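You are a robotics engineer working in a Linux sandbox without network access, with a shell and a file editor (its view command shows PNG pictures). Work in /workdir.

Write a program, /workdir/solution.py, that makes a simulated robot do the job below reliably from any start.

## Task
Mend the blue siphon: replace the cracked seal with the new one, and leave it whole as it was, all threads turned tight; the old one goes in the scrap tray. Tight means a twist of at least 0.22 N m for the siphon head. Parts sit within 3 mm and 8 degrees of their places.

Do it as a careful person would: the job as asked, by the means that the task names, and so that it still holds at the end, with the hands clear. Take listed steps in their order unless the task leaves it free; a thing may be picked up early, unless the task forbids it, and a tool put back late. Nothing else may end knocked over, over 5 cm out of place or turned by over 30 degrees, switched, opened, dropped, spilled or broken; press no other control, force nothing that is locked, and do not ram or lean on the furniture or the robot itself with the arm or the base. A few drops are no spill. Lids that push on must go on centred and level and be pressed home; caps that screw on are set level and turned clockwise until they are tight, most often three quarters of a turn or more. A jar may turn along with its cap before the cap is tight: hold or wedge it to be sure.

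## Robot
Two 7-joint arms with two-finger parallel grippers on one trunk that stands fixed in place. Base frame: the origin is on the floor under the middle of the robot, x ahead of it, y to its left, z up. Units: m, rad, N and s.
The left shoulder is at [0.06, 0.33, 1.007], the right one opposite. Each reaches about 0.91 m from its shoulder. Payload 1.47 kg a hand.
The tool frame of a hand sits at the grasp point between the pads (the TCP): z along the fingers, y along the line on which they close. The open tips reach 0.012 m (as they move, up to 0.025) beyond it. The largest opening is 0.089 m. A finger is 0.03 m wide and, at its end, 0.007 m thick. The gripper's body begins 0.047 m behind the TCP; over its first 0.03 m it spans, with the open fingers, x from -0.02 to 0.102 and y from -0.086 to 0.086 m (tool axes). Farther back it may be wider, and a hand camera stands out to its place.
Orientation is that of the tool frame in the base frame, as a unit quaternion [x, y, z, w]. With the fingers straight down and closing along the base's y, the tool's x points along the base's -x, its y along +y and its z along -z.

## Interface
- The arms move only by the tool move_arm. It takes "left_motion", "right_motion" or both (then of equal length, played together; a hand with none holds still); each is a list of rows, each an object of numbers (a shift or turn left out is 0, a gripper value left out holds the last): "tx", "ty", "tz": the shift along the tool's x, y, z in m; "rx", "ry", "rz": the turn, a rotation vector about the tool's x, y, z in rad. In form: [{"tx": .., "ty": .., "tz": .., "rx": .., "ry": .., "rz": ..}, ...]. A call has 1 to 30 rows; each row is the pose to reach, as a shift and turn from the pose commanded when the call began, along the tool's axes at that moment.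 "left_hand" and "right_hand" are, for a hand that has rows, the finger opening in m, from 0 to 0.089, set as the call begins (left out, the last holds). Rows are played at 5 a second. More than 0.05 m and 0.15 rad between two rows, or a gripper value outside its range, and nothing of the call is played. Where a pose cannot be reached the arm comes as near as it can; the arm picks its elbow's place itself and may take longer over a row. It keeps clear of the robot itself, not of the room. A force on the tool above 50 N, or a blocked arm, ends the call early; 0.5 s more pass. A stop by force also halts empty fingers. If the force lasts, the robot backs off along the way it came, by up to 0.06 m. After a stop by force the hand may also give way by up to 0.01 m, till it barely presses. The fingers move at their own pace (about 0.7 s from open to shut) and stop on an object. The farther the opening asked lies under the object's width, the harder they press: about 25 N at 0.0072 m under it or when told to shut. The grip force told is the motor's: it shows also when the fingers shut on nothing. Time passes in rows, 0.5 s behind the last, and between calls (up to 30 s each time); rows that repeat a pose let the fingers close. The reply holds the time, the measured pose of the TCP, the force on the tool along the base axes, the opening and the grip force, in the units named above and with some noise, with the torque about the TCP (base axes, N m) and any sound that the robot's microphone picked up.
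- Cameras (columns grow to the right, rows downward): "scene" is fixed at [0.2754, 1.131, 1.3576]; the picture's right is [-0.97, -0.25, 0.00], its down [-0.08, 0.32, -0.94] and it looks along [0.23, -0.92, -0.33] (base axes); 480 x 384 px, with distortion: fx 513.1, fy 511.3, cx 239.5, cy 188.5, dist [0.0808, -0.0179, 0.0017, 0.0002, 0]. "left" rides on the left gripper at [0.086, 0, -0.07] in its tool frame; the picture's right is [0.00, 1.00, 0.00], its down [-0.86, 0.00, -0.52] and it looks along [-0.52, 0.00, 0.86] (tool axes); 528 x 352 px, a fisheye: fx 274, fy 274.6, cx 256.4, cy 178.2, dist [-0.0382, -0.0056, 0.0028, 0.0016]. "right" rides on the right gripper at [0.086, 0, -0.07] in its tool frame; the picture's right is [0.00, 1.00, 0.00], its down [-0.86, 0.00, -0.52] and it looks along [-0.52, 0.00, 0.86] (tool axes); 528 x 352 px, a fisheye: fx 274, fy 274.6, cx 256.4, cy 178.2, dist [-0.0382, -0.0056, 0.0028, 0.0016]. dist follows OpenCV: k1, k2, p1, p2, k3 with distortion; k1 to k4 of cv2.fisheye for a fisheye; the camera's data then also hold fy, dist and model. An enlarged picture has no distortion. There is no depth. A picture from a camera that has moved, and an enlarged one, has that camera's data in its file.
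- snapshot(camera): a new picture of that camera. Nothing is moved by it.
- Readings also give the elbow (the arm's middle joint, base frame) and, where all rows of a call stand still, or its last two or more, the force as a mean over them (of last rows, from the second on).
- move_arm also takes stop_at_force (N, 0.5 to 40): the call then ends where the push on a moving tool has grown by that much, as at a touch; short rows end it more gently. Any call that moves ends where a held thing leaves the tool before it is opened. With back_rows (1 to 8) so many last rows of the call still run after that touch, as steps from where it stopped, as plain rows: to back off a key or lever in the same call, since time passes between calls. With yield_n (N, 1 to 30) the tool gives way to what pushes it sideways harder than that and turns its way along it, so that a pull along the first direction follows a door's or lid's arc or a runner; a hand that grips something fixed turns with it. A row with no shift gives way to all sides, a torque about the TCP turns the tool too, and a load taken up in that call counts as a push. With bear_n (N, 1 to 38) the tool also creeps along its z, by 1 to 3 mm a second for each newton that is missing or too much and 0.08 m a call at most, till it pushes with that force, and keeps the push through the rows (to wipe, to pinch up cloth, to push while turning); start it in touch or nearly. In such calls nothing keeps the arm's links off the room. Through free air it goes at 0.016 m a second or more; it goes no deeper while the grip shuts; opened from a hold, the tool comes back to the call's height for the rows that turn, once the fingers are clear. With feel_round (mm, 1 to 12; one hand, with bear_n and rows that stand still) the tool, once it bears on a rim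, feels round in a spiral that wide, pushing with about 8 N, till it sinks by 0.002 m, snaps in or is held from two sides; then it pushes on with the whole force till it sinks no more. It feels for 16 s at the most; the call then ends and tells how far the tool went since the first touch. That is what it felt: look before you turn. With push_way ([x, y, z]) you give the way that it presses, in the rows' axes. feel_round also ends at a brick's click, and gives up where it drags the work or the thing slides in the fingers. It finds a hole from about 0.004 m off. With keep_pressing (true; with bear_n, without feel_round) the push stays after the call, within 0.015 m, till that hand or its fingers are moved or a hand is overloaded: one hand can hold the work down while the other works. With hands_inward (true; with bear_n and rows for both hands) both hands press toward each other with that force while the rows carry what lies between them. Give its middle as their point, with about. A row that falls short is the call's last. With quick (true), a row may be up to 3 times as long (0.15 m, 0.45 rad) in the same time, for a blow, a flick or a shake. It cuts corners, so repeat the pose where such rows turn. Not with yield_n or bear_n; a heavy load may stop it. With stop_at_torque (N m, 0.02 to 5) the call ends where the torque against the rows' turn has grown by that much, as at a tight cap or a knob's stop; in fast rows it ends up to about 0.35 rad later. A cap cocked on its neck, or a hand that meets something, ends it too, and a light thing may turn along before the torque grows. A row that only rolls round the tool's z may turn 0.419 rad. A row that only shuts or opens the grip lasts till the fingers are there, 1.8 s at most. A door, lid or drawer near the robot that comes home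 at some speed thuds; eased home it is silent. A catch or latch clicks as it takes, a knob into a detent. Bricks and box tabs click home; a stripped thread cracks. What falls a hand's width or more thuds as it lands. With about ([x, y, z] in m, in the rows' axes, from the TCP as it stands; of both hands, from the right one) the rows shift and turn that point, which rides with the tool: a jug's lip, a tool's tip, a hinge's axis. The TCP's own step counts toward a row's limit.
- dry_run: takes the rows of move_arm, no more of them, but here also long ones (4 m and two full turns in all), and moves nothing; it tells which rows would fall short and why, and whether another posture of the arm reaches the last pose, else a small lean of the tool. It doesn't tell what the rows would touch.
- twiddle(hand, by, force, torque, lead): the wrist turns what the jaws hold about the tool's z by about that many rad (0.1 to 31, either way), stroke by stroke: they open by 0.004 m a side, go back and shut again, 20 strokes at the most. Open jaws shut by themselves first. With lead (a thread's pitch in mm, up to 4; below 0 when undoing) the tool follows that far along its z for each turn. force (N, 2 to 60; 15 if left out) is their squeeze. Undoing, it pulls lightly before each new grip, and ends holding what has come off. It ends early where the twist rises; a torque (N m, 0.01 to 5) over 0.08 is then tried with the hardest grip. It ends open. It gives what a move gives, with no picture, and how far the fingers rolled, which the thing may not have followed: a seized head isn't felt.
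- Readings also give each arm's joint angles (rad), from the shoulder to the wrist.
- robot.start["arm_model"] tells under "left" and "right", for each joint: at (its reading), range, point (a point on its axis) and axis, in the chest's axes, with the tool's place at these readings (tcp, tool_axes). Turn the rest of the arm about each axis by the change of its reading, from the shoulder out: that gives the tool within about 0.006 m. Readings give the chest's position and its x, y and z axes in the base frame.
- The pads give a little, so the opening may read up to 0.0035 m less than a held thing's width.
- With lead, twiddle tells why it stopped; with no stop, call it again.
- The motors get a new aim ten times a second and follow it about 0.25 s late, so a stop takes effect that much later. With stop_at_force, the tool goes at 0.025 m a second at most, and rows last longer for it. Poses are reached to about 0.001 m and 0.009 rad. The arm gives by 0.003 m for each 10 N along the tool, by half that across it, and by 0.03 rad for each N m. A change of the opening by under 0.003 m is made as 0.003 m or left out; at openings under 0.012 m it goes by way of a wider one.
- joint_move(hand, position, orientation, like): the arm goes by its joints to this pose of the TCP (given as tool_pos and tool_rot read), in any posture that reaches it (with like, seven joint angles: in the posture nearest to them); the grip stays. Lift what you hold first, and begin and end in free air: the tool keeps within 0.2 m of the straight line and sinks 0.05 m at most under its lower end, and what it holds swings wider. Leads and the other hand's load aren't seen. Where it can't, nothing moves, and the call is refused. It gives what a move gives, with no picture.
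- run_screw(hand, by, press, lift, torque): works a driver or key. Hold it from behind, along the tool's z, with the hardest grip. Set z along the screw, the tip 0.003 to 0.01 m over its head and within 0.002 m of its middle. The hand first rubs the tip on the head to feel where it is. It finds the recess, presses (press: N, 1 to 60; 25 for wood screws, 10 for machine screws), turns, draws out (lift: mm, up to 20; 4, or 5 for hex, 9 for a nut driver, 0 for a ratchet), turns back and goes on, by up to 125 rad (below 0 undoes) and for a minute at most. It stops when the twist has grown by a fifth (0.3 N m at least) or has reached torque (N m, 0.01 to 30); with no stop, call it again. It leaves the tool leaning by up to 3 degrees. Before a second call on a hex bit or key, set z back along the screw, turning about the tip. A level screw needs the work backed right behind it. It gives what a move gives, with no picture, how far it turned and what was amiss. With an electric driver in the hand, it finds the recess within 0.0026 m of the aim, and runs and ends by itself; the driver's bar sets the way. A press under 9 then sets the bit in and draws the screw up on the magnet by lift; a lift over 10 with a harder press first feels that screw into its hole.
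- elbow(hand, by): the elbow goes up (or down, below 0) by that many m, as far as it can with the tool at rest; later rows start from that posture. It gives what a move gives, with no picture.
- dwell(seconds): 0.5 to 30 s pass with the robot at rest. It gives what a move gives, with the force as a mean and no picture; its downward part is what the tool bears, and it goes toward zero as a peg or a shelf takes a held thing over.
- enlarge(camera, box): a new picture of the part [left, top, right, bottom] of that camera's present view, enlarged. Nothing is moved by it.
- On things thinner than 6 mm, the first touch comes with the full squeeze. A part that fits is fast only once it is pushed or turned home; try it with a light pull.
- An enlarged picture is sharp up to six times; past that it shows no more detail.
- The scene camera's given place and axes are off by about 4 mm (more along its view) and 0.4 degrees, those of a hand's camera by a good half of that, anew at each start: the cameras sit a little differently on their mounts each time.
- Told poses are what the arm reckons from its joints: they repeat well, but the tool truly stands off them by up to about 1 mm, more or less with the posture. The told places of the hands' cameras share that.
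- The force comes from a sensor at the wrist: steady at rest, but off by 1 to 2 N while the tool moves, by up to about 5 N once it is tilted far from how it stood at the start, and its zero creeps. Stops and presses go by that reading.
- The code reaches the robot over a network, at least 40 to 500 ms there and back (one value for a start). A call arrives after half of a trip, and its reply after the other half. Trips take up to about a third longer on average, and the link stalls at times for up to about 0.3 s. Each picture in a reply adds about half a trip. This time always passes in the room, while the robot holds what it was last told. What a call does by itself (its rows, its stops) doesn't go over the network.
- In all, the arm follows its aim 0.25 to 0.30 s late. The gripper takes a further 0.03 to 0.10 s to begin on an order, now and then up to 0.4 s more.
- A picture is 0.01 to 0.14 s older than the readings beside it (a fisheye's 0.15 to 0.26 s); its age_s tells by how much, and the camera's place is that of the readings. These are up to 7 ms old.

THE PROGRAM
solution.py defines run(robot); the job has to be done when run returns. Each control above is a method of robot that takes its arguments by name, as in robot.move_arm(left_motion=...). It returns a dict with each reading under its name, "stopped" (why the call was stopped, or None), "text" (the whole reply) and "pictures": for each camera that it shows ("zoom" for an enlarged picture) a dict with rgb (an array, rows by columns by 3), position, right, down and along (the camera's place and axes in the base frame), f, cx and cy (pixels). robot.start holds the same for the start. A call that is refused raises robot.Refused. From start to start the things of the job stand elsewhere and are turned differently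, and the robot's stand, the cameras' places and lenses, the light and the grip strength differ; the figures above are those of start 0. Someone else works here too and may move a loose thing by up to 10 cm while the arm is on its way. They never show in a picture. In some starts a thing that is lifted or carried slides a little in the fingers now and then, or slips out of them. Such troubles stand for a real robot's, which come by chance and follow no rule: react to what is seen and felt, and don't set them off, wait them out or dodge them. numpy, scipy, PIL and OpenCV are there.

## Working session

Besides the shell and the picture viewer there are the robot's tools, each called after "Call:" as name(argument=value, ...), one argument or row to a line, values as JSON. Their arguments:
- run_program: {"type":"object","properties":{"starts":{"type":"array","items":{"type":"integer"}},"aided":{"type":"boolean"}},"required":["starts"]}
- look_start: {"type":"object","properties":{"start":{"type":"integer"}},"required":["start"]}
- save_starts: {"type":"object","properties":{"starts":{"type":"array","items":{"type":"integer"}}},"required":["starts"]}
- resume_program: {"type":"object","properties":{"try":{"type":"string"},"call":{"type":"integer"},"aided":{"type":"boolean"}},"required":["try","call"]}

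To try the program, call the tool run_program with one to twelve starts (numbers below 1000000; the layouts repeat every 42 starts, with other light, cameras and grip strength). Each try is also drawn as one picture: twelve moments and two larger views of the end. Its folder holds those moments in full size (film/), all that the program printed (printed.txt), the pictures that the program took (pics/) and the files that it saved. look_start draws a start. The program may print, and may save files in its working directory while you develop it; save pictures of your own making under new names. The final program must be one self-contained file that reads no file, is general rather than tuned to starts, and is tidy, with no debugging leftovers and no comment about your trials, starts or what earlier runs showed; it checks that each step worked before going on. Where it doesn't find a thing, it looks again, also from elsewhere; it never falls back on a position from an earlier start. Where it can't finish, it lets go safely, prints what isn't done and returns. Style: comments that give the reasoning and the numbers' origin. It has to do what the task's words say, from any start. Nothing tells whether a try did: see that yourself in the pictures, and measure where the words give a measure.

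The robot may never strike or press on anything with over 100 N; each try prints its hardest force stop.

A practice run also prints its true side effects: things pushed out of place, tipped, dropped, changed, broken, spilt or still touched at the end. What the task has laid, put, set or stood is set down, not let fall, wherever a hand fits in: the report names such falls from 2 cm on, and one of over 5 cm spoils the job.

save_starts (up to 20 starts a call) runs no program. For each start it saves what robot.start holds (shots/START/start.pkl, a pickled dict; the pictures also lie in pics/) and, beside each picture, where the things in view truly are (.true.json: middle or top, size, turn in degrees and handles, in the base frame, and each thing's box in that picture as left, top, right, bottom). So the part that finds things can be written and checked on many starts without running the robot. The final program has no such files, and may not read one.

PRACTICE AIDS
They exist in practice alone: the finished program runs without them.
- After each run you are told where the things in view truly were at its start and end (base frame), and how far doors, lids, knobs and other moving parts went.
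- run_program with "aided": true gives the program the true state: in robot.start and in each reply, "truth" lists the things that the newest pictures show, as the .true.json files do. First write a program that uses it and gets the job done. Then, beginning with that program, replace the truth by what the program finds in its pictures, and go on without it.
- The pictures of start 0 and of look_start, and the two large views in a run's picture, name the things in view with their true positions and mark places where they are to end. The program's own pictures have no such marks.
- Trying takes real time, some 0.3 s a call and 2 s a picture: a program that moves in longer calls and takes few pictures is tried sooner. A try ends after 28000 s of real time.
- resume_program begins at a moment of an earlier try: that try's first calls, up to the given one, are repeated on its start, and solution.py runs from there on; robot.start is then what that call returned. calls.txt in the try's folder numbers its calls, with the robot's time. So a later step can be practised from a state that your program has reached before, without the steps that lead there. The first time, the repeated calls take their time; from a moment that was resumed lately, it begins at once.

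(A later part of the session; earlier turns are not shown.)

```bash
cd /workdir; sed -n 1,420p src/p5_job.py
```

```text
# ---------------------------------------------------------------------------------------------------------
# The work place: where things are, and how the hands get about among them
# ---------------------------------------------------------------------------------------------------------
# A part is carried with the opening asked this far under its width: 16 N on metal, 6 N on rubber. Fingers
# asked to shut farther would snap after a part that slips, and shoot it away like a cherry stone.
PINCH = 0.003
CLAMP = 0.01            # the full force, for turning the head and holding the flask against that
HOVER = 0.04            # the hand stops this far above a grip or a set-down
BITE = 0.004            # the finger tips reach this far past a part's band: 0.002 short of what it sits in
# Where a thing lies in the tool frame when it is measured: 13 degrees off straight below the camera, which is
# as near as the picture's edge allows. A wrong height then shifts the result by under a quarter of itself.
SIGHT = np.array([0.055, 0.0, 0.065])


def has_heading(part, lie):
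    """Whether the part, as it lies, has to be gripped at certain yaws only."""
    return part is HEAD or abs(lie.axes[2, 2]) < np.cos(8 * DEG)


def endwise(axis):
    """Whether the fingers close along a part whose axis in the tool frame is this."""
    return abs(axis[1]) > 0.7


def grip_pose(part, lie, yaw, tilt):
    """The pose that has the part's band between the finger tips, with their lower corner clear."""
    along, band = tool_axes(yaw, tilt)[:, 2], middle(part, lie)
    tips = band + BITE * along
    lowest = band[2] - BITE
    if not lie.upright and band[2] < TABLE + 0.1:
        lowest = floor_of(part, lie) + 0.001
    tips[2] = max(tips[2], lowest + 0.015 * abs(np.sin(tilt)))      # a finger is 0.03 wide
    return Pose(tips - tip_length(part.width) * along, yaw, tilt)


class Bench:
    def __init__(self, robot):
        self.robot = robot
        self.arms = [Arm(robot, "left"), Arm(robot, "right")]
        self.lies = {}              # by thing; a part in a hand has none
        self.stack = [NECK, OLD_SEAL, VALVE, HEAD]      # what is home in the flask, from the bottom up
        self.dish = None
        self.bare = None            # the cells of FIELD where nothing stands
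        self.board = None
        self.failed_grips = []      # place and yaw of each

    @property
    def flask(self):
        return self.lies[NECK].foot[:2]

    def survey(self):
        """Find flask, tray and new seal roughly: in the first pictures, else in more from other places."""
        views = [View(picture) for picture in self.robot.start["pictures"].values()]
        for x, y in ((None, None), (0.42, 0.3), (0.33, 0.36), (0.52, 0.22)):
            if x:
                views = [View(self.robot.snapshot(camera="scene")["pictures"]["scene"])]
                for arm in self.arms:
                    pos = np.array([x, y * arm.sign, 1.22])
                    arm.go(arm.within_reach(Pose(pos, arm.wound(pos, bearing([0.7 - x, -y * arm.sign])), 0.0)))
                    views.append(arm.snapshot())
            flask = spot_flask(views)
            if flask is None:
                continue
            self.bare = bare_table(views, flask)
            tray, self.dish = spot_tray(views, self.bare), spot_new_seal(views, self.bare)
            if tray is not None and self.dish is not None:
                self.board = spot_board(self.bare)
                self.lies = {thing: resting(thing, flask, thing.seat) for thing in self.stack}
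                self.lies[TRAY] = resting(TRAY, tray, TABLE)
                self.lies[NEW_SEAL] = resting(NEW_SEAL, self.dish, LINER)
                return
        raise Unfinished("the siphon, the new seal or the scrap tray is nowhere to be seen")

    def support(self, point):
        """What a part at this point is on."""
        if point[2] > TABLE + 0.1:
            return "flask"
        if apart(point, self.lies[TRAY].foot) < 0.05:
            return "tray"
        return "dish" if apart(point, self.dish) < 0.04 else "table"

    def columns(self, *skipped):
        """What the hands have to keep clear of."""
        things = [("table", Column(np.zeros(2), 2.0, 0.0, TABLE)),
                  ("tray", Column(self.lies[TRAY].foot[:2], TRAY.radius, TABLE, TABLE + TRAY.top)),
                  ("dish", Column(self.dish, 0.061, TABLE, TABLE + 0.012))]
        things += [("flask", Column(self.flask, radius, TABLE, TABLE + top))
                   for radius, top in ((0.044, 0.1), (0.033, 0.117), (0.022, 0.178))]
        for part in (HEAD, VALVE, OLD_SEAL, NEW_SEAL):
            if part in self.lies:
                lie = self.lies[part]
                heights = lie.place(part.corners())[:, 2]
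                things.append((part, Column(middle(part, lie)[:2], part.radius, heights.min(), heights.max())))
                if part is HEAD:        # lever and spout stand out by 0.06, on opposite sides
                    things += [(part, Column(lie.place([x, 0, 0.04])[:2], 0.012, heights.min() + 0.02, heights.max()))
                               for x in (-0.05, -0.033, 0.033, 0.05)]
        return [column for name, column in things if name not in skipped]

    # Getting about ---------------------------------------------------------------------------------------

    def cross(self, arm, goal):
        """Go to a pose: straight if the way is clear, else up, across and down, no higher than needed."""
        balls, columns, start = hand_balls(arm.opening, arm.load), self.columns(), arm.pose
        # A load goes up and down straight, clear of whatever stands round its place.
        for level in (max if arm.load else min)(start.pos[2], goal.pos[2]) + np.arange(0, 0.4, 0.01):
            # Turning a hand that is tilted far would flip its wrist over, so it tilts only at the ends.
            corners = [arm.within_reach(Pose(at(end.pos, max(level, end.pos[2])), end.yaw, min(end.tilt, 20 * DEG)))
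                       for end in (start, goal)]
            way = [arm.within_reach(between(*corners, share)) for share in np.linspace(0, 1, 30)]
            if clearance(way, balls, columns, self.board).min() > 0.015:
                break
        detours = [corner for corner, end in zip(corners, (start, goal))
                   if np.linalg.norm(corner.pos - end.pos) > 0.004 or corner.tilt < end.tilt]
        for leg in detours + [goal]:
            stopped = arm.go(leg, step=0.025 if arm.load else 0.04)
            if stopped:
                return stopped
        return None

    def travel(self, arm, goal):
        """Arrive at a pose with room left in the joints."""
        stopped = self.cross(arm, goal)
        if stopped == FELL_SHORT or arm.twisted:
            # At this height a load that sinks by 0.05 in the swing still passes over the siphon.
            self.cross(arm, arm.within_reach(Pose(at(arm.pose.pos, 1.13), arm.pose.yaw, 0.0)))
            with suppress(self.robot.Refused):
                arm.untwist()
            stopped = self.cross(arm, goal)
        if stopped:
            raise Unfinished(f"the {arm.side} arm was stopped on its way: {stopped}")

    @staticmethod
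    def rest_pose(arm):
        """Out of the other hand's way, with the camera toward the work."""
        pos = np.array([0.31, 0.40 * arm.sign, 1.15])
        return Pose(pos, arm.wound(pos, -55 * DEG * arm.sign), 0.0)

    def parked(self, arm):
        return apart(arm.pose.pos, self.rest_pose(arm).pos) < 0.01

    def park(self, arm):
        if not self.parked(arm):
            self.travel(arm, self.rest_pose(arm))

    def other(self, arm):
        return self.arms[arm is self.arms[0]]

    def stances(self, arm, part, lie, tilt, yaws=None):
        """Pairs of cost and pose, the best first, with which this arm can hold the part as it lies."""
        band = middle(part, lie)
        if yaws is None:
            yaws = np.arange(*arm.yaw_range(band), 10 * DEG)
        if not len(yaws):
            return []
        poses = [grip_pose(part, lie, yaw, tilt) for yaw in yaws]
        touched = [part, self.support(band), "table"] + (self.stack if self.support(band) == "flask" else [])
        body = clearance(poses, hand_balls(part.gape, tips=False), self.columns(part), self.board)
        # The tips may come closer than the body: they go down by feel, and the columns round off square things.
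        tips = clearance(poses, hand_balls(part.gape), self.columns(*touched), self.board)
        slack = np.array([min(arm.slack(pose), arm.slack(raised(pose, HOVER))) for pose in poses])
        # A centimetre less room or reach than is comfortable weighs as much as a whole turn of the wrist.
        cost = (100 * np.maximum(0.03 - np.minimum(body, tips), 0) + 100 * np.maximum(0.02 - slack, 0)
                + np.abs(np.array(yaws) - arm.pose.yaw) / (2 * np.pi))
        # A grip that has failed here before comes after all others.
        for xy, yaw in self.failed_grips:
            cost += 100 * (apart(xy, band) < 0.01) * (np.abs(np.sin(np.array(yaws) - yaw)) < 0.3)
        return [(cost[i], poses[i]) for i in np.argsort(cost) if body[i] > 0.003 and slack[i] > 0.006]

    # Measuring -------------------------------------------------------------------------------------------

    def look_poses(self, arm, point, yaw, radius):
        """The poses that have the point on the line of SIGHT, from as near as there is room, yaw's first."""
        balls, columns = hand_balls(arm.opening, arm.load), self.columns()
        low, high = arm.yaw_range(point, 15 * DEG)
        yaws = sorted(np.arange(low + (yaw - low) % (10 * DEG), high, 10 * DEG), key=lambda y: abs(y - yaw))
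        best = []
        # A tilted hand reaches farther. At SIGHT itself, the picture's edge lies 0.045 from the point.
        for tilt, distance in product((0, 13, 26, 39), (1.0, 1.4, 1.8, 2.2)):
            sight = CAMERA + distance * max(1.0, radius / 0.045) * (SIGHT - CAMERA)
            poses = [Pose(point - tool_axes(y, tilt * DEG) @ sight, y, tilt * DEG) for y in yaws]
            gaps = clearance(poses, balls, columns, self.board)
            poses = [pose for pose, gap in zip(poses, gaps) if gap > 0.012 and arm.slack(pose) > 0.006]
            best = max(best, poses, key=len)
            if len(best) > 4:
                break
        return best

    def look(self, arm, thing, guess, pose):
        """From this pose: the view, and the thing's lie in it or None."""
        self.travel(arm, pose)
        view = arm.close_up(guess.place(thing.top * UP), 0.075 if thing is HEAD else thing.radius + 0.025)
        return view, recognise(view, thing, guess, 0.035 if thing is HEAD else 0.025)

    def calibrate(self, arm, thing, guess, poses):
        """Find how far the camera is off its told place, from two sides of a thing of known height."""
        pair = max(((a, b) for a in poses for b in poses),
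                   key=lambda pair: abs(wrap(pair[0].yaw - pair[1].yaw)) - 0.1 * abs(pair[1].yaw - poses[0].yaw)
                   - 0.05 * abs(pair[0].yaw - arm.pose.yaw))
        axes, feet = [], []
        for pose in pair:
            lie = self.look(arm, thing, guess, pose)[1]
            if lie is None or not lie.upright:
                return
            axes.append(arm.axes)
            feet.append(lie.foot)
        # The error turns with the hand while the thing stays: feet[i] + axes[i] @ error is the same twice.
        error = np.linalg.solve(np.vstack([(axes[0] - axes[1])[:2], axes[0][2] + axes[1][2]]),
                                np.r_[(feet[1] - feet[0])[:2], 2 * guess.foot[2] - feet[0][2] - feet[1][2]])
        if np.linalg.norm(error) < 0.012:           # any more, and the thing was moved in between
            arm.camera_error = error

    def measure(self, arm, thing, guess, yaw):
        """The thing's lie, if it is near the guess, else None."""
        for _ in range(4):
            poses = self.look_poses(arm, guess.place(thing.top * UP), yaw, thing.radius)
            if not poses:
                return None
            view, lie = self.look(arm, thing, guess, poses[0])
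            if lie is None:
                return None
            lie = levelled(view, thing, lie, floor_of(thing, guess))
            centred = apart(middle(thing, lie), middle(thing, guess)) < 0.008
            if arm.camera_error is None and lie.upright and len(poses) > 4:
                self.calibrate(arm, thing, lie, self.look_poses(arm, lie.place(thing.top * UP), yaw, thing.radius))
            elif centred:
                break
            guess = lie
        return lie

    def scan(self, arm, thing, xy, floor, yaw):
        """The likeliest lies of the thing, up to three, that a wide look around xy shows."""
        point = at(xy, floor + thing.top)
        poses = self.look_poses(arm, point, yaw, 0.1)
        if not poses:
            return []
        self.travel(arm, poses[0])
        view = arm.close_up(point, 0.13 + thing.radius)
        lies = [resting(thing, xy, floor, yaw * DEG) for yaw in thing.yaws]
        lies += [resting(thing, xy, floor, yaw * DEG, np.pi / 2) for yaw in range(0, 360, 30) if 90 in thing.leans]
        found = []
        for score, lie in match(view, thing.shape, lies, 0.12, count=3):
            xy = middle(thing, lie)[:2]
            if score > 0.5 and all(apart(xy, other.foot) > 0.025 for other in found):
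                if floor < TABLE + 0.1 and thing.leans:     # the table's paint round it tells what it lies on
                    ring = at(xy + (thing.radius + 0.009) * heading(np.arange(0, 360, 10) * DEG).T, TABLE)
                    floor = TABLE if view.share("table", ring[None]).mean() > 0.25 else LINER
                found.append(resting(thing, xy, floor))
        return found[:3]

    def guesses(self, arm, thing, yaw):
        """Where to look for a thing: at its place, around that from two sides, then in a ring of fields."""
        last = self.lies[thing]
        yield last
        xy, floor = middle(thing, last)[:2], floor_of(thing, last)
        fields = [(xy, floor, 0.0), (xy, floor, np.pi)]
        if thing is not NECK:
            fields += [(xy, TABLE, 0.0), (xy, TABLE, np.pi)] * bool(floor > TABLE + 0.1)
            fields += [(xy + 0.17 * heading(angle), TABLE, 0.0) for angle in np.arange(0, 360, 60) * DEG]
        for centre, floor, turn in fields:
            yield from self.scan(arm, thing, centre, floor, arm.wound(at(centre, 0), yaw + turn))

    def find(self, arm, thing, yaw=None):
        """Bring the thing's lie up to date, also where it has been moved or has fallen."""
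        yaw = arm.pose.yaw if yaw is None else yaw
        for guess in self.guesses(arm, thing, yaw):
            lie = self.measure(arm, thing, guess, yaw)
            if lie is not None:
                self.lies[thing] = lie
                if thing is NEW_SEAL and abs(lie.foot[2] - LINER) < 0.001 and self.support(lie.foot) == "table":
                    self.dish = lie.foot[:2]        # the dish has been moved with the seal in it
                return lie
        raise Unfinished(f"the {thing.name} is nowhere to be seen")

    def shift_flask(self, by):
        for thing in self.stack:
            self.lies[thing] = self.lies[thing].shifted(at(by, 0.0))

    def find_flask(self, arm, yaw=None):
        """Follow the flask by the uppermost thing that is home in it. Each keeps its own place in its play."""
        while True:
            thing = self.stack[-1]
            before = self.lies[thing]
            lie = self.find(arm, thing, yaw)
            if lie.upright and abs(lie.foot[2] - before.foot[2]) < 0.001:
                self.shift_flask(lie.foot - before.foot)
                self.lies[thing] = lie
                return
            self.stack.pop()

    def free_spot(self, arm, part, tilt, yaws):
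        """Where on the table this arm can set its load down with room all round."""
        room = cv2.distanceTransform(self.bare.astype(np.uint8), cv2.DIST_L2, 5) * CELL
        for column in self.columns("table"):
            room = np.minimum(room, np.linalg.norm(FIELD - column.xy, axis=-1) - column.radius)
        # Room counts up to 0.1; among equals the shorter way from the flask wins.
        score = np.minimum(room, 0.1) - 0.1 * np.linalg.norm(FIELD - self.flask, axis=-1)
        score[room < part.gape / 2 + 0.015] = -1
        options = []
        while len(options) < 6 and score.max() > -1:
            xy, best = peak(score, FIELD)
            score[np.linalg.norm(FIELD - xy, axis=-1) < 0.02] = -1
            stances = self.stances(arm, part, resting(part, xy, TABLE), tilt, yaws(at(xy, TABLE)))
            options += [(cost - 100 * best, xy, pose.yaw) for cost, pose in stances[:1]]
        if not options:
            raise Unfinished(f"there is no free spot on the table for the {part.name}")
        return min(options, key=lambda option: option[0])[1:]


# ---------------------------------------------------------------------------------------------------------
# The job
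# ---------------------------------------------------------------------------------------------------------
def righting_tilt(axis):
    """The hand's tilt at which a part stands upright whose axis in the tool frame is this."""
    return np.arctan2(axis[0], -axis[2])


def table_tilt(axis):
    """The nearest to that at which the camera (below -25 degrees) and the wrist (over 55) stay off the table."""
    return 0.0 if endwise(axis) else np.clip(righting_tilt(axis), -25 * DEG, 55 * DEG)


class Job(Bench):
    def __init__(self, robot):
        super().__init__(robot)
        self.turner = self.holder = None
        self.holding = False        # the holder is at the flask
        self.first_yaw = None       # of the head, as it was found
        self.undone = 0.0           # how far the head is turned back from tight
        self.tight = False          # the head is back on, and tight

    # Taking ----------------------------------------------------------------------------------------------

    @staticmethod
    def grip_yaws(arm, part, lie):
        """The yaws at which the fingers close between lever and spout, or square to a lying part; None for any."""
        if not has_heading(part, lie):
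            return None
        low, high = arm.yaw_range(lie.foot, 12 * DEG)
        step = np.pi if part is HEAD or abs(lie.axes[2, 2]) > 0.3 else np.pi / 2
        return np.arange(low + (yaw_of(lie.axes) - low) % step, high, step)

    def choose_hand(self, part, goal):
        """Pairs of arm and pose, the best first, to take the part so that it can be set down at its goal."""
        lie = self.lies[part]
        target = {"flask": resting(part, self.flask, part.seat), "tray": resting(part, self.lies[TRAY].foot, LINER)}
        tilts = (0, 4, -4, 8, -8, 12, -12, 16, -16, 24, 32) if lie.upright else (0, 12, -12, 20, -20, 25, -25)
        options = []
        for arm in self.arms:
            for tilt in np.array(tilts) * DEG:
                ends = self.stances(arm, part, target[goal], tilt)[:1] if goal in target else [(0.0, None)]
                for cost, pose in self.stances(arm, part, lie, tilt, self.grip_yaws(arm, part, lie))[:4] * len(ends):
                    cost += ends[0][0] + abs(tilt) / (4 * DEG) + 1.5 * self.parked(arm)
                    axis = tool_axes(pose.yaw, tilt).T @ lie.axes[:, 2]
                    if endwise(axis):       # this only gets it away from something that it has rolled against
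                        cost += 60
                    elif goal == "table":   # any lean that the hand can't take out may topple the part again
                        cost += min(abs(righting_tilt(axis) - table_tilt(axis)) / (2 * DEG), 45)
                    options.append((cost, arm, pose))
        return [option[1:] for option in sorted(options, key=lambda option: option[0])]

    def close_on(self, arm, part, pose, squeeze):
        """From above, go down round the part and grip it. Where that fails, go back up."""
        hover, lie = arm.pose, self.lies[part]
        width = part.corners()[:, 2].max() if endwise(arm.axes.T @ lie.axes[:, 2]) else part.width
        # A stop at force takes effect 0.25 s late, so the rows are short.
        if not (arm.go(raised(pose, HOVER / 2), step=0.005, stop_at_force=6)
                or arm.go(pose, step=0.005, stop_at_force=6)):
            arm.fingers(width - squeeze)
            if not arm.gripping:
                arm.fingers(arm.opening - PINCH)
            if arm.gripping and abs(arm.width - width) < 0.005:
                return True
            arm.fingers(part.gape)
        self.failed_grips.append((middle(part, lie), pose.yaw))
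        arm.go(hover, step=0.01)
        return False

    def take(self, arm, part, pose):
        """Measure the part and lift it, with about this pose. False if it isn't as it was thought to be."""
        self.park(self.other(arm))
        if arm.opening != part.gape:
            arm.fingers(part.gape)
        before = self.lies[part]
        if part in self.stack:
            self.find_flask(arm, pose.yaw)
        else:
            self.find(arm, part, pose.yaw)
        lie = self.lies[part]
        yaw = pose.yaw
        if has_heading(part, lie):
            yaw += wrap(yaw_of(lie.axes) - yaw_of(before.axes))
        if apart(lie.foot, before.foot) > 0.02 or lie.upright != before.upright or abs(yaw - pose.yaw) > 10 * DEG:
            return False
        pose = grip_pose(part, lie, yaw, pose.tilt)
        self.travel(arm, raised(pose, HOVER + (0.02 if part is HEAD else 0.0)))
        # It may have been moved while the hand was on its way.
        score, seen = match(arm.close_up(middle(part, lie), part.radius + 0.03), part.shape, [lie], 0.015)[0]
        if score < 0.4 or apart(seen.foot, lie.foot) > 0.006 or not self.close_on(arm, part, pose, PINCH):
            return False
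        self.lift(arm, part)
        return True

    def lift(self, arm, part):
        """Draw the gripped part straight up, slowly for as long as it is inside another."""
        arm.hold(part, self.lies.pop(part))
        if part in self.stack:
            self.stack.remove(part)
        start = arm.pose
        arm.go(raised(start, 0.012), step=0.003, free=False)
        arm.go(raised(start, HOVER + 0.005), step=0.01)

    def recover(self):
        """After a slip: get the hands clear, and find out where and how the part has come to lie."""
        arm = next(arm for arm in self.arms if arm.load)
        part, xy = arm.load, middle(arm.load, arm.carried())[:2]
        arm.load = None
        arm.go(arm.within_reach(raised(arm.pose, 0.05)), step=0.01)
        arm.fingers(part.gape)
        floor = {"table": TABLE}.get(self.support(at(xy, TABLE)), LINER)
        if apart(xy, self.flask) < 0.03:
```

```bash
cd /workdir; sed -n 420,810p src/p5_job.py; cat src/hooks.py
```

```text
        if apart(xy, self.flask) < 0.03:
            floor = part.seat + (LOOSE if part is HEAD else 0.0)
        self.lies[part] = resting(part, xy, floor)
        self.let_flask_go()
        self.check(arm, part)

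    # Setting down ----------------------------------------------------------------------------------------

    @staticmethod
    def set_pose(arm, xy, floor, yaw, tilt):
        """The pose that has the load's band over xy and its lowest corner on the floor."""
        axes = tool_axes(yaw, tilt)
        lie = Lie(axes @ arm.grip.foot, axes @ arm.grip.axes)
        return Pose(at(xy[:2] - middle(arm.load, lie)[:2], floor - floor_of(arm.load, lie)), yaw, tilt)

    def lower(self, arm, pose):
        """Lower the load until it touches. Returns how far above the pose that was; NaN if it never did."""
        # The head's foot has to pass over the valve, which stands 0.036 above it.
        self.travel(arm, raised(pose, HOVER + (0.025 if arm.load is HEAD else 0.0)))
        stopped = (arm.go(raised(pose, 0.025), step=0.005, stop_at_force=4)
                   or arm.go(raised(pose, 0.011), step=0.003, stop_at_force=4)
                   or arm.go(raised(pose, -0.011), step=0.001, free=False, stop_at_force=3))
        return np.nan if stopped in (None, FELL_SHORT) else arm.pos[2] - pose.pos[2]

    def insert(self, arm, yaw, tilt):
        """Bring the loaded seal or valve home. Where that fails, draw it back and return False.

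        The fits have about a millimetre of play, and camera and arm are off by as much. Feeling round in touch
        would rock the flask along. So the part is lifted and tried again, each time where the opening most
        likely is, given where that was seen and where the part has been stopped so far.
        """
        part, opening = arm.load, self.lies[self.stack[-1]].foot[:2]
        pose = self.set_pose(arm, opening, part.seat, yaw, tilt)
        short = self.lower(arm, pose)
        offsets = square((0, 0), 0.004, 0.0001)
        chance = np.exp(-np.linalg.norm(offsets, axis=-1) / 0.0008)
        for _ in range(24):
            missed = arm.carried().foot[:2] - opening
            self.note("  tap", missed * 1000, short * 1000)
            if not part.catch < short < part.catch + 0.007:
                break
            chance *= 1 - 0.95 * np.exp(-(np.linalg.norm(offsets - missed, axis=-1) / 0.001)**4)
            # The blur stands for the 0.0004 by which the arm strays from its aim.
            aim = pose._replace(pos=pose.pos + at(peak(cv2.GaussianBlur(chance, (0, 0), 4), offsets)[0], 0.0))
            arm.go(raised(aim, short + 0.003))
            arm.go(raised(aim, -0.006), step=0.001, free=False, stop_at_force=3)
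            short = arm.pos[2] - pose.pos[2]
        if -0.005 < short <= part.catch:
            return True
        arm.go(raised(arm.pose, HOVER), step=0.005)
        return False

    def let_go(self, arm, floor):
        part, lie = arm.load, arm.carried()
        arm.load = None
        self.lies[part] = resting(part, middle(part, lie), floor, yaw_of(lie.axes))
        # A seal springs back by 0.003; this opening frees it and still fits into the tray.
        arm.fingers(part.gape if part is HEAD else arm.width + 0.014)
        arm.go(raised(arm.pose, HOVER + (0.02 if part is HEAD else 0.0)), step=0.01)

    def set_aside(self, arm):
        """Stand the load on the table, as nearly upright as the hand can turn it."""
        axis = arm.grip.axes[:, 2]
        tilt = table_tilt(axis)

        def yaws(point):
            inward = np.mean(arm.yaw_range(point))
            if tilt > 30 * DEG:
                # Slantwise, since fingers in line with the forearm flip the wrist over; and the wrist, which is
                # then low and 0.2 behind the fingers, stays away from the flask.
                slants = inward + np.array([-90, -75, -60, 60, 75, 90]) * DEG
                return [yaw for yaw in slants if apart(point[:2] + 0.2 * heading(yaw), self.flask) > 0.15]
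            # What will lie again is laid crosswise, where the hand can tilt either way.
            if endwise(axis):
                return inward + np.array([-20, 0, 20]) * DEG
            if abs(righting_tilt(axis) - tilt) > 20 * DEG:
                return inward + np.array([-90, 90]) * DEG
            return None

        for _ in range(3):
            xy, yaw = self.free_spot(arm, arm.load, tilt, yaws)
            if np.isfinite(self.lower(arm, self.set_pose(arm, xy, TABLE, yaw, tilt))):
                return self.let_go(arm, TABLE)
            self.bare &= np.linalg.norm(FIELD - xy, axis=-1) > 0.03        # there is no table under it
            arm.go(raised(arm.pose, HOVER), step=0.01)
        raise Unfinished(f"the {arm.load.name} could not be set down")

    def put_in_tray(self, arm):
        tilt = arm.pose.tilt
        xy = self.find(arm, TRAY).foot
        stances = self.stances(arm, arm.load, resting(arm.load, xy, LINER), tilt)
        if stances and np.isfinite(self.lower(arm, self.set_pose(arm, xy, LINER, stances[0][1].yaw, tilt))):
            self.let_go(arm, LINER)
            self.find(arm, TRAY)        # it may have been moved while the hand was on its way
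        else:
            self.set_aside(arm)

    def put_in_flask(self, arm):
        part, tilt = arm.load, righting_tilt(arm.grip.axes[:, 2])
        stances = self.stances(arm, part, resting(part, self.flask, part.seat), tilt)
        if stances:
            self.find_flask(arm, stances[0][1].yaw)
            stances = self.stances(arm, part, resting(part, self.flask, part.seat), tilt)
        if stances and self.is_next(part) and self.insert(arm, stances[0][1].yaw, tilt):
            self.let_go(arm, part.seat)
        else:
            self.set_aside(arm)

    def is_next(self, part):
        """Whether the flask holds just what belongs under this part."""
        return self.stack + [part] == MENDED[:len(self.stack) + 1]

    def rests_on(self, part):
        return self.support(middle(part, self.lies[part]))

    def check(self, arm, part):
        """Look at a part that has left the fingers, and note whether it is home."""
        lie = self.find(arm, part)
        # Upright and within its play of the opening's middle, a seal or valve can only be in that opening.
        if (part is not HEAD and self.is_next(part) and lie.upright and self.rests_on(part) == "flask"
                and apart(lie.foot, self.lies[self.stack[-1]].foot) < 0.003):
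            self.stack.append(part)

    def move(self, part, goal):
        """One try at bringing a loose part to its goal: "table", "tray" or "flask"."""
        # Only what stands upright is gripped truly enough to go into the flask.
        if goal == "flask" and not self.lies[part].upright:
            goal = "table"
        options = self.choose_hand(part, goal)
        if not options:         # then it is set aside first, where there is more room
            goal, options = "table", self.choose_hand(part, "table")
        if not options:
            raise Unfinished(f"neither hand has the reach and the room to move the {part.name}")
        arm, pose = options[0]
        if self.take(arm, part, pose):
            {"table": self.set_aside, "tray": self.put_in_tray, "flask": self.put_in_flask}[goal](arm)
            self.check(arm, part)

    def note(self, *a):
        pass

    # Holding the flask -----------------------------------------------------------------------------------

    def neck_pose(self, yaw, back=0.0):
        # 0.003 short of the axis, the camera under the hand stays 0.005 off the flask's body.
        return Pose(at(self.flask - (0.003 + back) * heading(yaw), NECK_GRIP), yaw, -90 * DEG)

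    def holding_yaw(self):
        """The bearing along which the holder reaches for the neck: from its own side, clear of the rest."""
        holder = self.holder
        straight = bearing(at(self.flask, 0) - holder.shoulder)
        options = []
        for swing in np.arange(30, 91, 5) * DEG:
            yaw = holder.wound(at(self.flask, 0), straight - holder.sign * swing)
            way = [self.neck_pose(yaw, back) for back in np.arange(0, 0.13, 0.02)]
            gap = clearance(way, hand_balls(0.075), self.columns("flask", "table", *self.stack), self.board).min()
            if gap > 0 and holder.slack(way[0]) > 0.01:
                options.append((100 * max(0.015 - gap, 0) + 100 * max(0.05 - holder.slack(way[0]), 0)
                                + abs(swing - 55 * DEG) + 3 * max(abs(wrap(yaw)) - 75 * DEG, 0), yaw))
        if not options:
            raise Unfinished("there is no way to the flask's neck for the holding hand")
        return min(options)[1]

    def hold_flask(self, look_yaw=None):
        """The holder grips the neck; the turner's camera guides it and then measures the held flask."""
        holder = self.holder
        self.park(holder)
        self.find_flask(self.turner, look_yaw)
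        for _ in range(3):
            yaw, before = self.holding_yaw(), self.flask
            self.holding = True
            stopped = (holder.go(raised(self.neck_pose(yaw, 0.2), 0.08), opening=0.075)
                       or holder.go(self.neck_pose(yaw, 0.09)))
            self.find_flask(self.turner, look_yaw)
            if not (stopped or apart(before, self.flask) > 0.02 or holder.go(self.neck_pose(yaw, 0.07))
                    or holder.go(self.neck_pose(yaw), step=0.005, stop_at_force=5)):
                holder.fingers(NECK_WIDTH - CLAMP)
                if abs(holder.width - NECK_WIDTH) < 0.005:
                    self.find_flask(self.turner, look_yaw)
                    return
            self.let_flask_go()
            self.find_flask(self.turner, look_yaw)
        raise Unfinished("the flask's neck could not be gripped")

    def let_flask_go(self):
        if not self.holding:
            return
        holder, start = self.holder, self.holder.pose
        self.holding = False
        holder.fingers(0.075)
        back = at(-heading(start.yaw), 0.0)
        holder.go(start._replace(pos=start.pos + 0.09 * back), step=0.02)
        holder.go(raised(start._replace(pos=start.pos + 0.2 * back), 0.08))
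        holder.go(self.rest_pose(holder))

    # The thread ------------------------------------------------------------------------------------------

    def turn_head(self, turn):
        """Note that the head has turned, anticlockwise above 0, and followed its thread."""
        lie = self.lies[HEAD]
        self.undone += turn
        self.lies[HEAD] = resting(HEAD, lie.foot, HEAD.seat + LOOSE * np.clip(self.undone / THREAD, 0, 1),
                                  yaw_of(lie.axes) + turn)

    def grip_head(self, which):
        """Grip the head on the flask, at the lowest (0) or the highest (-1) yaw that suits."""
        turner = self.turner
        for _ in range(3):
            lie = self.lies[HEAD]
            pose = grip_pose(HEAD, lie, self.grip_yaws(turner, HEAD, lie)[which], 0.0)
            turner.go(raised(pose, 0.06)._replace(yaw=turner.pose.yaw))
            turner.go(raised(pose, 0.06))
            if self.close_on(turner, HEAD, pose, CLAMP):
                return
            self.find_flask(turner)
        raise Unfinished("the head could not be gripped")

    def stroke(self, turn, **options):
        """Turn the gripped head, following the thread. Returns why the stroke stopped early, or None."""
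        turner, start = self.turner, self.turner.pose
        rise = LOOSE * (np.clip((self.undone + turn) / THREAD, 0, 1) - np.clip(self.undone / THREAD, 0, 1))
        stopped = turner.go(Pose(start.pos + rise * UP, start.yaw + turn, 0.0), free=False, **options)
        self.turn_head(turner.pose.yaw - start.yaw)
        return stopped

    def leave_head(self):
        """Let the head go, and see by its lever how far it has really turned: it may slip in the fingers."""
        turner, lie = self.turner, self.lies[HEAD]
        turner.fingers(HEAD.gape)
        turner.go(raised(turner.pose, 0.06), step=0.02)
        view = turner.close_up(lie.place(HEAD.top * UP), 0.07)
        lies = [resting(HEAD, lie.foot, lie.foot[2], yaw_of(lie.axes) + slip * DEG) for slip in range(-90, 91, 10)]
        share, seen = settle(view, HEAD.shape, match(view, HEAD.shape, lies, 0.005)[0][1], SLIDE, SPIN)
        self.note("slip", share, wrap(yaw_of(seen.axes) - yaw_of(lie.axes)) / DEG)
        if share > 0.3:
            self.turn_head(wrap(yaw_of(seen.axes) - yaw_of(lie.axes)))

    def take_head_off(self):
        turner = self.turner
        self.park(self.holder)
        turner.fingers(HEAD.gape)
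        self.hold_flask()
        if self.first_yaw is None:
            self.first_yaw = yaw_of(self.lies[HEAD].axes)
        high = turner.yaw_range(at(self.flask, 0), 12 * DEG)[1]
        for _ in range(14):         # a stroke is half a turn or more, so this is twice the thread
            self.grip_head(0)
            self.stroke(min(high - turner.pose.yaw, max(THREAD + 45 * DEG - self.undone, 60 * DEG)))
            if self.undone > THREAD + 20 * DEG:
                # A light pull shows whether the thread has let go.
                seated = turner.pose
                if not turner.go(raised(seated, 0.005), step=0.001, free=False, stop_at_force=4):
                    turner.go(seated, step=0.002, free=False, stop_at_force=4)
                    break
                turner.go(seated, free=False)
            self.leave_head()
        else:
            raise Unfinished("the head doesn't come off")
        self.let_flask_go()
        turner.fingers(HEAD.width - PINCH)
        self.lift(turner, HEAD)
        self.set_aside(turner)
        self.find(turner, HEAD)

    def set_head_on(self):
        """Fetch the head and set it on the thread's start. True with it there, still gripped, and the flask held."""
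        turner, lie = self.turner, self.lies[HEAD]
        # The thread takes the head at any yaw and is tight THREAD later: so this yaw ends as the first one was.
        turn = self.first_yaw + THREAD - yaw_of(lie.axes)
        low, high = turner.yaw_range(at(self.flask, 0), 12 * DEG)
        yaws = [yaw + np.array([0, -15, 15]) * DEG for yaw in self.grip_yaws(turner, HEAD, lie)]
        stances = [(cost + 3 * abs(np.sin(pose.yaw - yaw_of(lie.axes))), pose) for cost, pose in
                   self.stances(turner, HEAD, lie, 0.0, np.concatenate(yaws))
                   if low + 15 * DEG < turner.wound(at(self.flask, 0), pose.yaw + turn) < high - 5 * DEG]
        if not (lie.upright and stances):
            self.move(HEAD, "table")
            return False
        if not self.take(turner, HEAD, min(stances, key=lambda stance: stance[0])[1]):
            return False
        yaw = turner.wound(at(self.flask, 0), turner.pose.yaw + self.first_yaw + THREAD - yaw_of(turner.carried().axes))
        self.hold_flask(yaw)
        if self.is_next(HEAD):
            pose = self.set_pose(turner, self.flask, HEAD.seat + LOOSE, yaw, 0.0)
            short = self.lower(turner, pose)
            # The collar has a third of a millimetre of play. Metal slides on metal, and the flask is held.
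            for _ in range(3):
                self.note("short", short * 1000, (turner.carried().foot[:2] - self.flask) * 1000)
                if HEAD.catch < short < HEAD.catch + 0.007:
                    turner.feel_round(0.004, 8)
                    short = turner.pos[2] - pose.pos[2]
            if -0.005 < short <= HEAD.catch:
                lie = turner.carried()
                self.shift_flask(lie.foot[:2] - self.flask)
                self.lies[HEAD] = resting(HEAD, self.flask, HEAD.seat + LOOSE, yaw_of(lie.axes))
                self.stack.append(HEAD)
                self.undone, turner.load = THREAD, None
                turner.fingers(HEAD.width - CLAMP)
                return True
            turner.go(raised(turner.pose, HOVER + 0.02), step=0.005)
        self.let_flask_go()
        self.set_aside(turner)
        self.find(turner, HEAD)
        return False

    def screw_head_down(self):
        """Turn the gripped head until the twist rises. True if that was at the thread's end."""
        turner = self.turner
        low = turner.yaw_range(at(self.flask, 0), 12 * DEG)[0]
        stopped = None
        for _ in range(12):
            # The twist builds up over the last 28 degrees, by 0.0135 N m each. These are turned slowly, so that
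            # the stop at 0.3 N m, which takes effect 0.25 s late, leaves about 0.35: well over the 0.22 asked.
            fast = min(turner.pose.yaw - low, self.undone - 45 * DEG)
            if fast > DEG:
                stopped = self.stroke(-fast, stop_at_torque=0.3)
            slow = min(turner.pose.yaw - low, self.undone + 2 * np.pi)
            if not stopped and slow > DEG:
                stopped = self.stroke(-slow, stop_at_torque=0.3, turn_step=0.04)
            self.leave_head()
            self.note("undone", self.undone / DEG, stopped)
            if stopped or self.undone < -350 * DEG:     # a thread that took late ends up to a turn later
                break
            self.grip_head(-1)
        self.let_flask_go()
        return bool(stopped) and self.undone < 60 * DEG

    # The whole -------------------------------------------------------------------------------------------

    def step(self):
        """Do what comes next, going by where the parts were last seen. So a step that failed is done again."""
        askew = [part for part in (HEAD, VALVE, NEW_SEAL) if part not in self.stack and self.rests_on(part) == "flask"]
        if HEAD in self.stack:
            self.take_head_off()
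        elif askew:
            self.move(askew[0], "table")
        elif OLD_SEAL in self.stack and VALVE in self.stack:
            self.move(VALVE, "table")
        elif self.rests_on(OLD_SEAL) != "tray":
            self.move(OLD_SEAL, "tray")
        elif NEW_SEAL not in self.stack:
            self.move(NEW_SEAL, "flask")
        elif VALVE not in self.stack:
            self.move(VALVE, "flask")
        elif self.set_head_on():
            self.tight = self.screw_head_down()

    def mend(self):
        self.survey()
        self.turner, self.holder = sorted(self.arms, key=lambda arm: apart(arm.shoulder, self.flask))
        for _ in range(24):         # six steps where nothing goes wrong
            try:
                self.step()
            except Dropped:
                self.recover()
            if self.tight:
                for arm in self.arms:
                    self.park(arm)
                return
        raise Unfinished("the same step keeps failing")

    def give_up(self):
        """Set down what is in the hands, let the flask go and draw back, each as far as that still works."""
        troubles = Unfinished, Dropped, self.robot.Refused
        with suppress(*troubles):
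            self.let_flask_go()
        for arm in self.arms:
            with suppress(*troubles):
                if arm.load:
                    self.set_aside(arm)
                arm.fingers(HEAD.gape)
                if self.lies:
                    self.park(arm)

    def undone_steps(self):
        steps = {"the cracked seal into the scrap tray": OLD_SEAL in self.lies and self.rests_on(OLD_SEAL) == "tray",
                 "the new seal into the flask": NEW_SEAL in self.stack,
                 "the valve into the new seal": NEW_SEAL in self.stack and VALVE in self.stack,
                 "the head back on, tight": self.tight}
        return [step for step, done in steps.items() if not done]


def run(robot):
    job = Job(robot)
    try:
        job.mend()
    except (Unfinished, Dropped, robot.Refused) as trouble:
        print(f"Stopped: {trouble}.")
        job.give_up()
    left = job.undone_steps()
    print("Not done: " + "; ".join(left) + "." if left else "The siphon is mended.")


# ======== practice only ========
import json, traceback, time
np.set_printoptions(precision=1, suppress=True, linewidth=220)
TRUE_NAME = {"head": "siphon head", "valve": "brass valve", "cracked seal": "cracked seal", "new seal": "new seal", "flask": "siphon flask", "scrap tray": "scrap tray"}
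MID = {"head": .035, "valve": .0125, "cracked seal": .009, "new seal": .009, "flask": -.074, "scrap tray": .014}
class Spy:
    def __init__(s, r):
        s._r = r; s.start = r.start; s.truth = {}; s.n = 0; s.log = open("moves.txt", "w"); s.ev = open("log.txt", "w"); s.looks = []; s._note(r.start); s.fresh = []; s.Refused = r.Refused
    def _note(s, rep):
        for t in rep.get("truth", []): s.truth[t["name"]] = t
    def say(s, *a):
        line = " ".join(("%.2f" % x if isinstance(x, float) else str(x)) for x in (s.n,) + a)
        s.ev.write(line + "\n"); s.ev.flush()
    def __getattr__(s, name):
        f = getattr(s._r, name)
        def g(**kw):
            rep = f(**kw); s.n += 1; s._note(rep); s.fresh = [t["name"] for t in rep.get("truth", [])]
            if name == "move_arm":
                h = "left" if "left_motion" in kw else "right"
                R = Rotation.from_quat(rep[h + "_tool_rot"]).as_matrix()
                extra = [k for k in rep if "joints allow" not in k and not k.startswith(('left_', 'right_', 'chest', 'time', 'stopped', 'text', 'truth', 'pictures', 'arm_model'))]
                line = f"{s.n} t{rep['time']} {h[0]} n{len(kw[h+'_motion'])} {rep[h+'_tool_pos']} yaw {np.degrees(np.arctan2(-R[0,1],R[1,1])):.1f} tilt {np.degrees(np.arctan2(R[2,0],-R[2,2])):.1f} F{rep[h+'_contact_force']} T{rep[h+'_ft_torque']} w{rep[h+'_grip_width']} {rep[h+'_gripper_force']} q{rep[h+'_joint angles']} el{rep[h+'_elbow']} {(rep['stopped'] or '')[:200]} {[(k, rep[k]) for k in extra]}"
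                s.log.write(line + "\n"); s.log.flush()
                if extra or (rep["stopped"] and "stop_at_force" not in kw): s.say("  !", h, (rep["stopped"] or "")[:200], [(k, rep[k]) for k in extra])
            return rep
        return g
_look = Bench.look
def look(self, arm, thing, guess, pose):
    view, lie = _look(self, arm, thing, guess, pose); r = self.robot
    t = r.truth.get(TRUE_NAME[thing.name]) if TRUE_NAME[thing.name] in r.fresh else None
    r.looks.append(dict(call=r.n, side=arm.side, kind=thing.name, tag="top", guess=guess.foot.tolist(), gaxes=guess.axes.tolist(), truth=t, pos=arm.pos.tolist(), axes=arm.axes.tolist(), cam=list(map(float, view.picture["position"])), b=None if arm.camera_error is None else arm.camera_error.tolist()))
    json.dump(r.looks, open("looks.json", "w"))
    if lie is None: r.say("look", arm.side[0], thing.name, "NONE", t and (t["centre"], t.get("tilt")))
    else:
        c = lie.place(MID[thing.name] * UP)
        r.say("look", arm.side[0], thing.name, "yaw %.0f" % (arm.pose.yaw / DEG), c * 1000, "y %.1f lean %.0f" % (yaw_of(lie.axes) / DEG, np.arccos(min(lie.axes[2, 2], 1)) / DEG), "q", LASTQ[-1:], "dguess", (lie.foot - guess.foot) * 1000, *(("err", (c - t["centre"]) * 1000, t["yaw"], t.get("tilt")) if t else ()))
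    return view, lie
Bench.look = look
LASTQ = []
_settle = settle
def settle(*a):
    r = _settle(*a); LASTQ.append(round(float(r[0]), 2)); return r
def logged(cls, name, show=lambda self, res: res):
    f = getattr(cls, name)
    def g(self, *a, **k):
        res = f(self, *a, **k)
        self.robot.say(name, *[getattr(x, "name", getattr(x, "side", x if isinstance(x, str) else "")) for x in a], "->", show(self, res)); return res
    setattr(cls, name, g)
logged(Bench, "calibrate", lambda s, r: [a.camera_error if a.camera_error is None else a.camera_error * 1000 for a in s.arms])
logged(Bench, "scan", lambda s, r: [x.foot * 1000 for x in r])
logged(Job, "choose_hand", lambda s, r: r and (r[0][0].side, round(r[0][1].yaw / DEG), round(r[0][1].tilt / DEG)))
logged(Job, "take"); logged(Job, "move"); logged(Job, "recover"); logged(Job, "set_head_on"); logged(Job, "screw_head_down")
logged(Job, "lower", lambda s, r: round(float(r) * 1000, 1))
Job.note = lambda self, *a: self.robot.say(*a)
import pickle
THINGS = {t.name: t for t in (HEAD, VALVE, NEW_SEAL, OLD_SEAL, NECK, TRAY)}
def dump(j):
    st = dict(lies={t.name: tuple(l) for t, l in j.lies.items()}, stack=[t.name for t in j.stack], bare=np.packbits(j.bare), turner=j.turner.side,
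              plain={k: getattr(j, k) for k in ("dish", "board", "first_yaw", "undone", "failed_grips")},
              arms=[dict(pose=tuple(a.pose), plain={k: getattr(a, k) for k in ("aim_pos", "aim_axes", "opening", "camera_error")}) for a in j.arms])
    pickle.dump(st, open("state_%d.pkl" % j.robot.n, "wb"))
_step = Job.step
def step(self):
    dump(self); return _step(self)
Job.step = step
_untwist = Arm.untwist
def untwist(self):
    q = self.joints
    try: _untwist(self)
    except Exception as e: self.robot.say("untwist refused", repr(e)); raise
    self.robot.say("untwist", self.side, q, "->", self.joints, (self.pos - self.pose.pos) * 1000)
Arm.untwist = untwist
def restore(robot, st):
    robot.start.setdefault("pictures", {})
    for c in ("left", "right"): robot.start["pictures"].update(robot.snapshot(camera=c)["pictures"])
    robot.start.update({k: v for k, v in robot.dwell(seconds=0.5).items() if k != "pictures"})
    j = Job(Spy(robot))
    j.lies = {THINGS[n]: Lie(*l) for n, l in st["lies"].items()}; j.stack = [THINGS[n] for n in st["stack"]]
    j.bare = np.unpackbits(st["bare"])[:FIELD.shape[0] * FIELD.shape[1]].reshape(FIELD.shape[:2]) > 0
    j.__dict__.update(st["plain"])
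    for a, s in zip(j.arms, st["arms"]): a.pose = Pose(*s["pose"]); a.__dict__.update(s["plain"])
    j.turner, j.holder = j.arms if st["turner"] == "left" else j.arms[::-1]
    return j
_mend = Job.mend
def mend(self):
    try: _mend(self)
    except Exception:
        self.robot.say(traceback.format_exc()); raise
    finally: self.robot.say("calls", self.robot.n)
Job.mend = mend
_run = run
def run(robot):
    _run(Spy(robot))
def topple(j, part, up=-20, down=55):
    arm = j.turner; lie = j.find(arm, part)
    pose = j.stances(arm, part, lie, up * DEG)[0][1]
    assert j.take(arm, part, pose)
    xy, yaw = j.free_spot(arm, part, down * DEG, lambda p: np.mean(arm.yaw_range(p)) + np.array([-60, -45, 45, 60]) * DEG)
    j.lower(arm, j.set_pose(arm, np.array(xy), TABLE, yaw, down * DEG)); j.let_go(arm, TABLE); j.check(arm, part)
    j.robot.say("=== toppled", part.name)
```

```bash
cd /workdir; ls runs/043_start60 runs/043_start60/pics | head -120; cat runs/043_start60/log.txt | cut -c1-220 | tail -50
```

```text
runs/043_start60:
calls.txt
film
film.png
log.txt
looks.json
moves.txt
pics
printed.txt
solution.py
state_0.pkl
state_113.pkl
state_136.pkl
state_165.pkl
state_191.pkl
state_216.pkl

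runs/043_start60/pics:
000_left.json
000_left.png
000_right.json
000_right.png
000_scene.json
000_scene.png
008_zoom.json
008_zoom.png
013_zoom.json
013_zoom.png
017_zoom.json
017_zoom.png
020_zoom.json
020_zoom.png
026_zoom.json
026_zoom.png
034_zoom.json
034_zoom.png
050_zoom.json
050_zoom.png
066_zoom.json
066_zoom.png
081_zoom.json
081_zoom.png
096_zoom.json
096_zoom.png
111_zoom.json
111_zoom.png
142_zoom.json
142_zoom.png
148_zoom.json
148_zoom.png
151_zoom.json
151_zoom.png
168_zoom.json
168_zoom.png
173_zoom.json
173_zoom.png
176_zoom.json
176_zoom.png
186_zoom.json
186_zoom.png
197_zoom.json
197_zoom.png
200_zoom.json
200_zoom.png
204_zoom.json
204_zoom.png
207_zoom.json
207_zoom.png
217_zoom.json
217_zoom.png
228_zoom.json
228_zoom.png
232_zoom.json
232_zoom.png
236_zoom.json
236_zoom.png
245_zoom.json
245_zoom.png
255_zoom.json
255_zoom.png
260_zoom.json
260_zoom.png
264_zoom.json
264_zoom.png
273_zoom.json
273_zoom.png
279_zoom.json
279_zoom.png
285_zoom.json
285_zoom.png
298_zoom.json
298_zoom.png
311_zoom.json
311_zoom.png
324_zoom.json
324_zoom.png
337_zoom.json
337_zoom.png
350_zoom.json
350_zoom.png
363_zoom.json
363_zoom.png
136 move valve table -> None
136 choose_hand cracked seal tray -> ('right', -47, 0)
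140 look r cracked seal yaw -67 [672.8 -67.6 919.6] y -0.0 lean 0 q [0.94] dguess [-0.3 -0.6 -0.4] err [-0.2 -1.6 -0.4] -88.00 0
148 take right cracked seal  -> True
152 look r scrap tray yaw -47 [ 498.7 -114.5  754. ] y 37.7 lean 0 q [0.66] dguess [-1.3 -6.5  0. ] err [-0.3 -0.5  0. ] 128.00 0
157 lower right  -> -0.10
162 look r scrap tray yaw -44 [ 498.9 -114.8  754. ] y 37.5 lean 0 q [0.71] dguess [ 0.2 -0.3  0. ] err [-0.1 -0.8  0. ] 128.00 0
165 look r cracked seal yaw -44 [ 498.1 -114.7  752.9] y -0.0 lean 0 q [0.97] dguess [-1.  -0.4 -0.1] err [ 0.1 -0.7 -0.1] -86.00 0
165 move cracked seal tray -> None
165 choose_hand new seal flask -> ('right', -43, 0)
169 look r new seal yaw -43 [ 636.2 -255.7  752.9] y -0.0 lean 0 q [1.0] dguess [ 4.2  4.3 -0.1] err [ 0.2 -0.7 -0.1] -79.00 0
177 take right new seal  -> True
181 look r flask yaw -57 [673.5 -66.6 829. ] y -0.0 lean 0 q [1.0] dguess [0.8 0.9 0. ] err [-0.5 -0.6  0. ] -88.00 0
186 lower right  -> -0.00
186   tap [-0.3  0.4] -0.02
191 look r new seal yaw -67 [672.5 -67.  920.4] y -0.0 lean 0 q [0.83] dguess [-0.9 -0.8  0.4] err [-0.5 -1.   0.4] -93.00 0
191 move new seal flask -> None
191 choose_hand valve flask -> ('right', -70, 0)
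195 look r valve yaw -70 [ 435.4 -260.6  752.5] y -0.0 lean 0 q [0.96] dguess [ 0.2 -0.1  0. ] err [ 0.4 -0.6  0.5] -91.00 0
203 take right valve  -> True
207 look r new seal yaw -67 [672.8 -66.9 920.5] y -0.0 lean 0 q [0.84] dguess [0.3 0.2 0.5] err [-0.2 -0.9  0.5] -93.00 0
211 lower right  -> 0.30
211   tap [-0.1 -0. ] 0.29
216 look r valve yaw -67 [672.  -67.  935.6] y -0.0 lean 0 q [0.98] dguess [-0.7  0.1  0.1] err [-0.  -1.  -0.4] -89.00 0
216 move valve flask -> None
221 look r head yaw -47 [583.8  28.2 775.2] y -47.0 lean 0 q [0.83] dguess [-0.1  0.2  0.2] err [-0.2  0.2  0.2] -47.00 0
229 take right head  -> True
233 look r valve yaw -95 [671.7 -67.  935.6] y -0.0 lean 0 q [1.0] dguess [-0.2 -0.   0.1] err [-0.3 -1.  -0.4] -89.00 0
238 look r valve yaw -95 [671.6 -66.8 935.4] y -0.0 lean 0 q [1.0] dguess [-0.1  0.2 -0.1] err [-0.4 -0.8 -0.6] -89.00 0
244 look r valve yaw -95 [670.9 -67.2 935.3] y -0.0 lean 0 q [1.0] dguess [-0.7 -0.4 -0.2] err [-0.1 -1.2 -0.7] -89.00 0
249 lower right  -> 0.30
249 short 0.25 [-0.   0.1]
249 short 0.25 [-0.   0.1]
249 short 0.25 [-0.   0.1]
250 set_head_on -> True
256 slip 0.61 0.85
256 undone 844.90 None
268 slip 0.53 -0.99
268 undone 663.04 None
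280 slip 0.61 0.36
280 undone 484.39 None
292 slip 0.54 -1.31
292 undone 302.73 None
304 slip 0.62 0.97
304 undone 125.01 None
312   ! right stopped in row 21 (right hand): the torque grew by the amount asked; the commanded pose is now the measured one []
316 slip 0.40 -0.48
316 undone 0.89 stopped in row 21 (right hand): the torque grew by the amount asked; the commanded pose is now the measured one
320 screw_head_down -> True
321 calls 321
```

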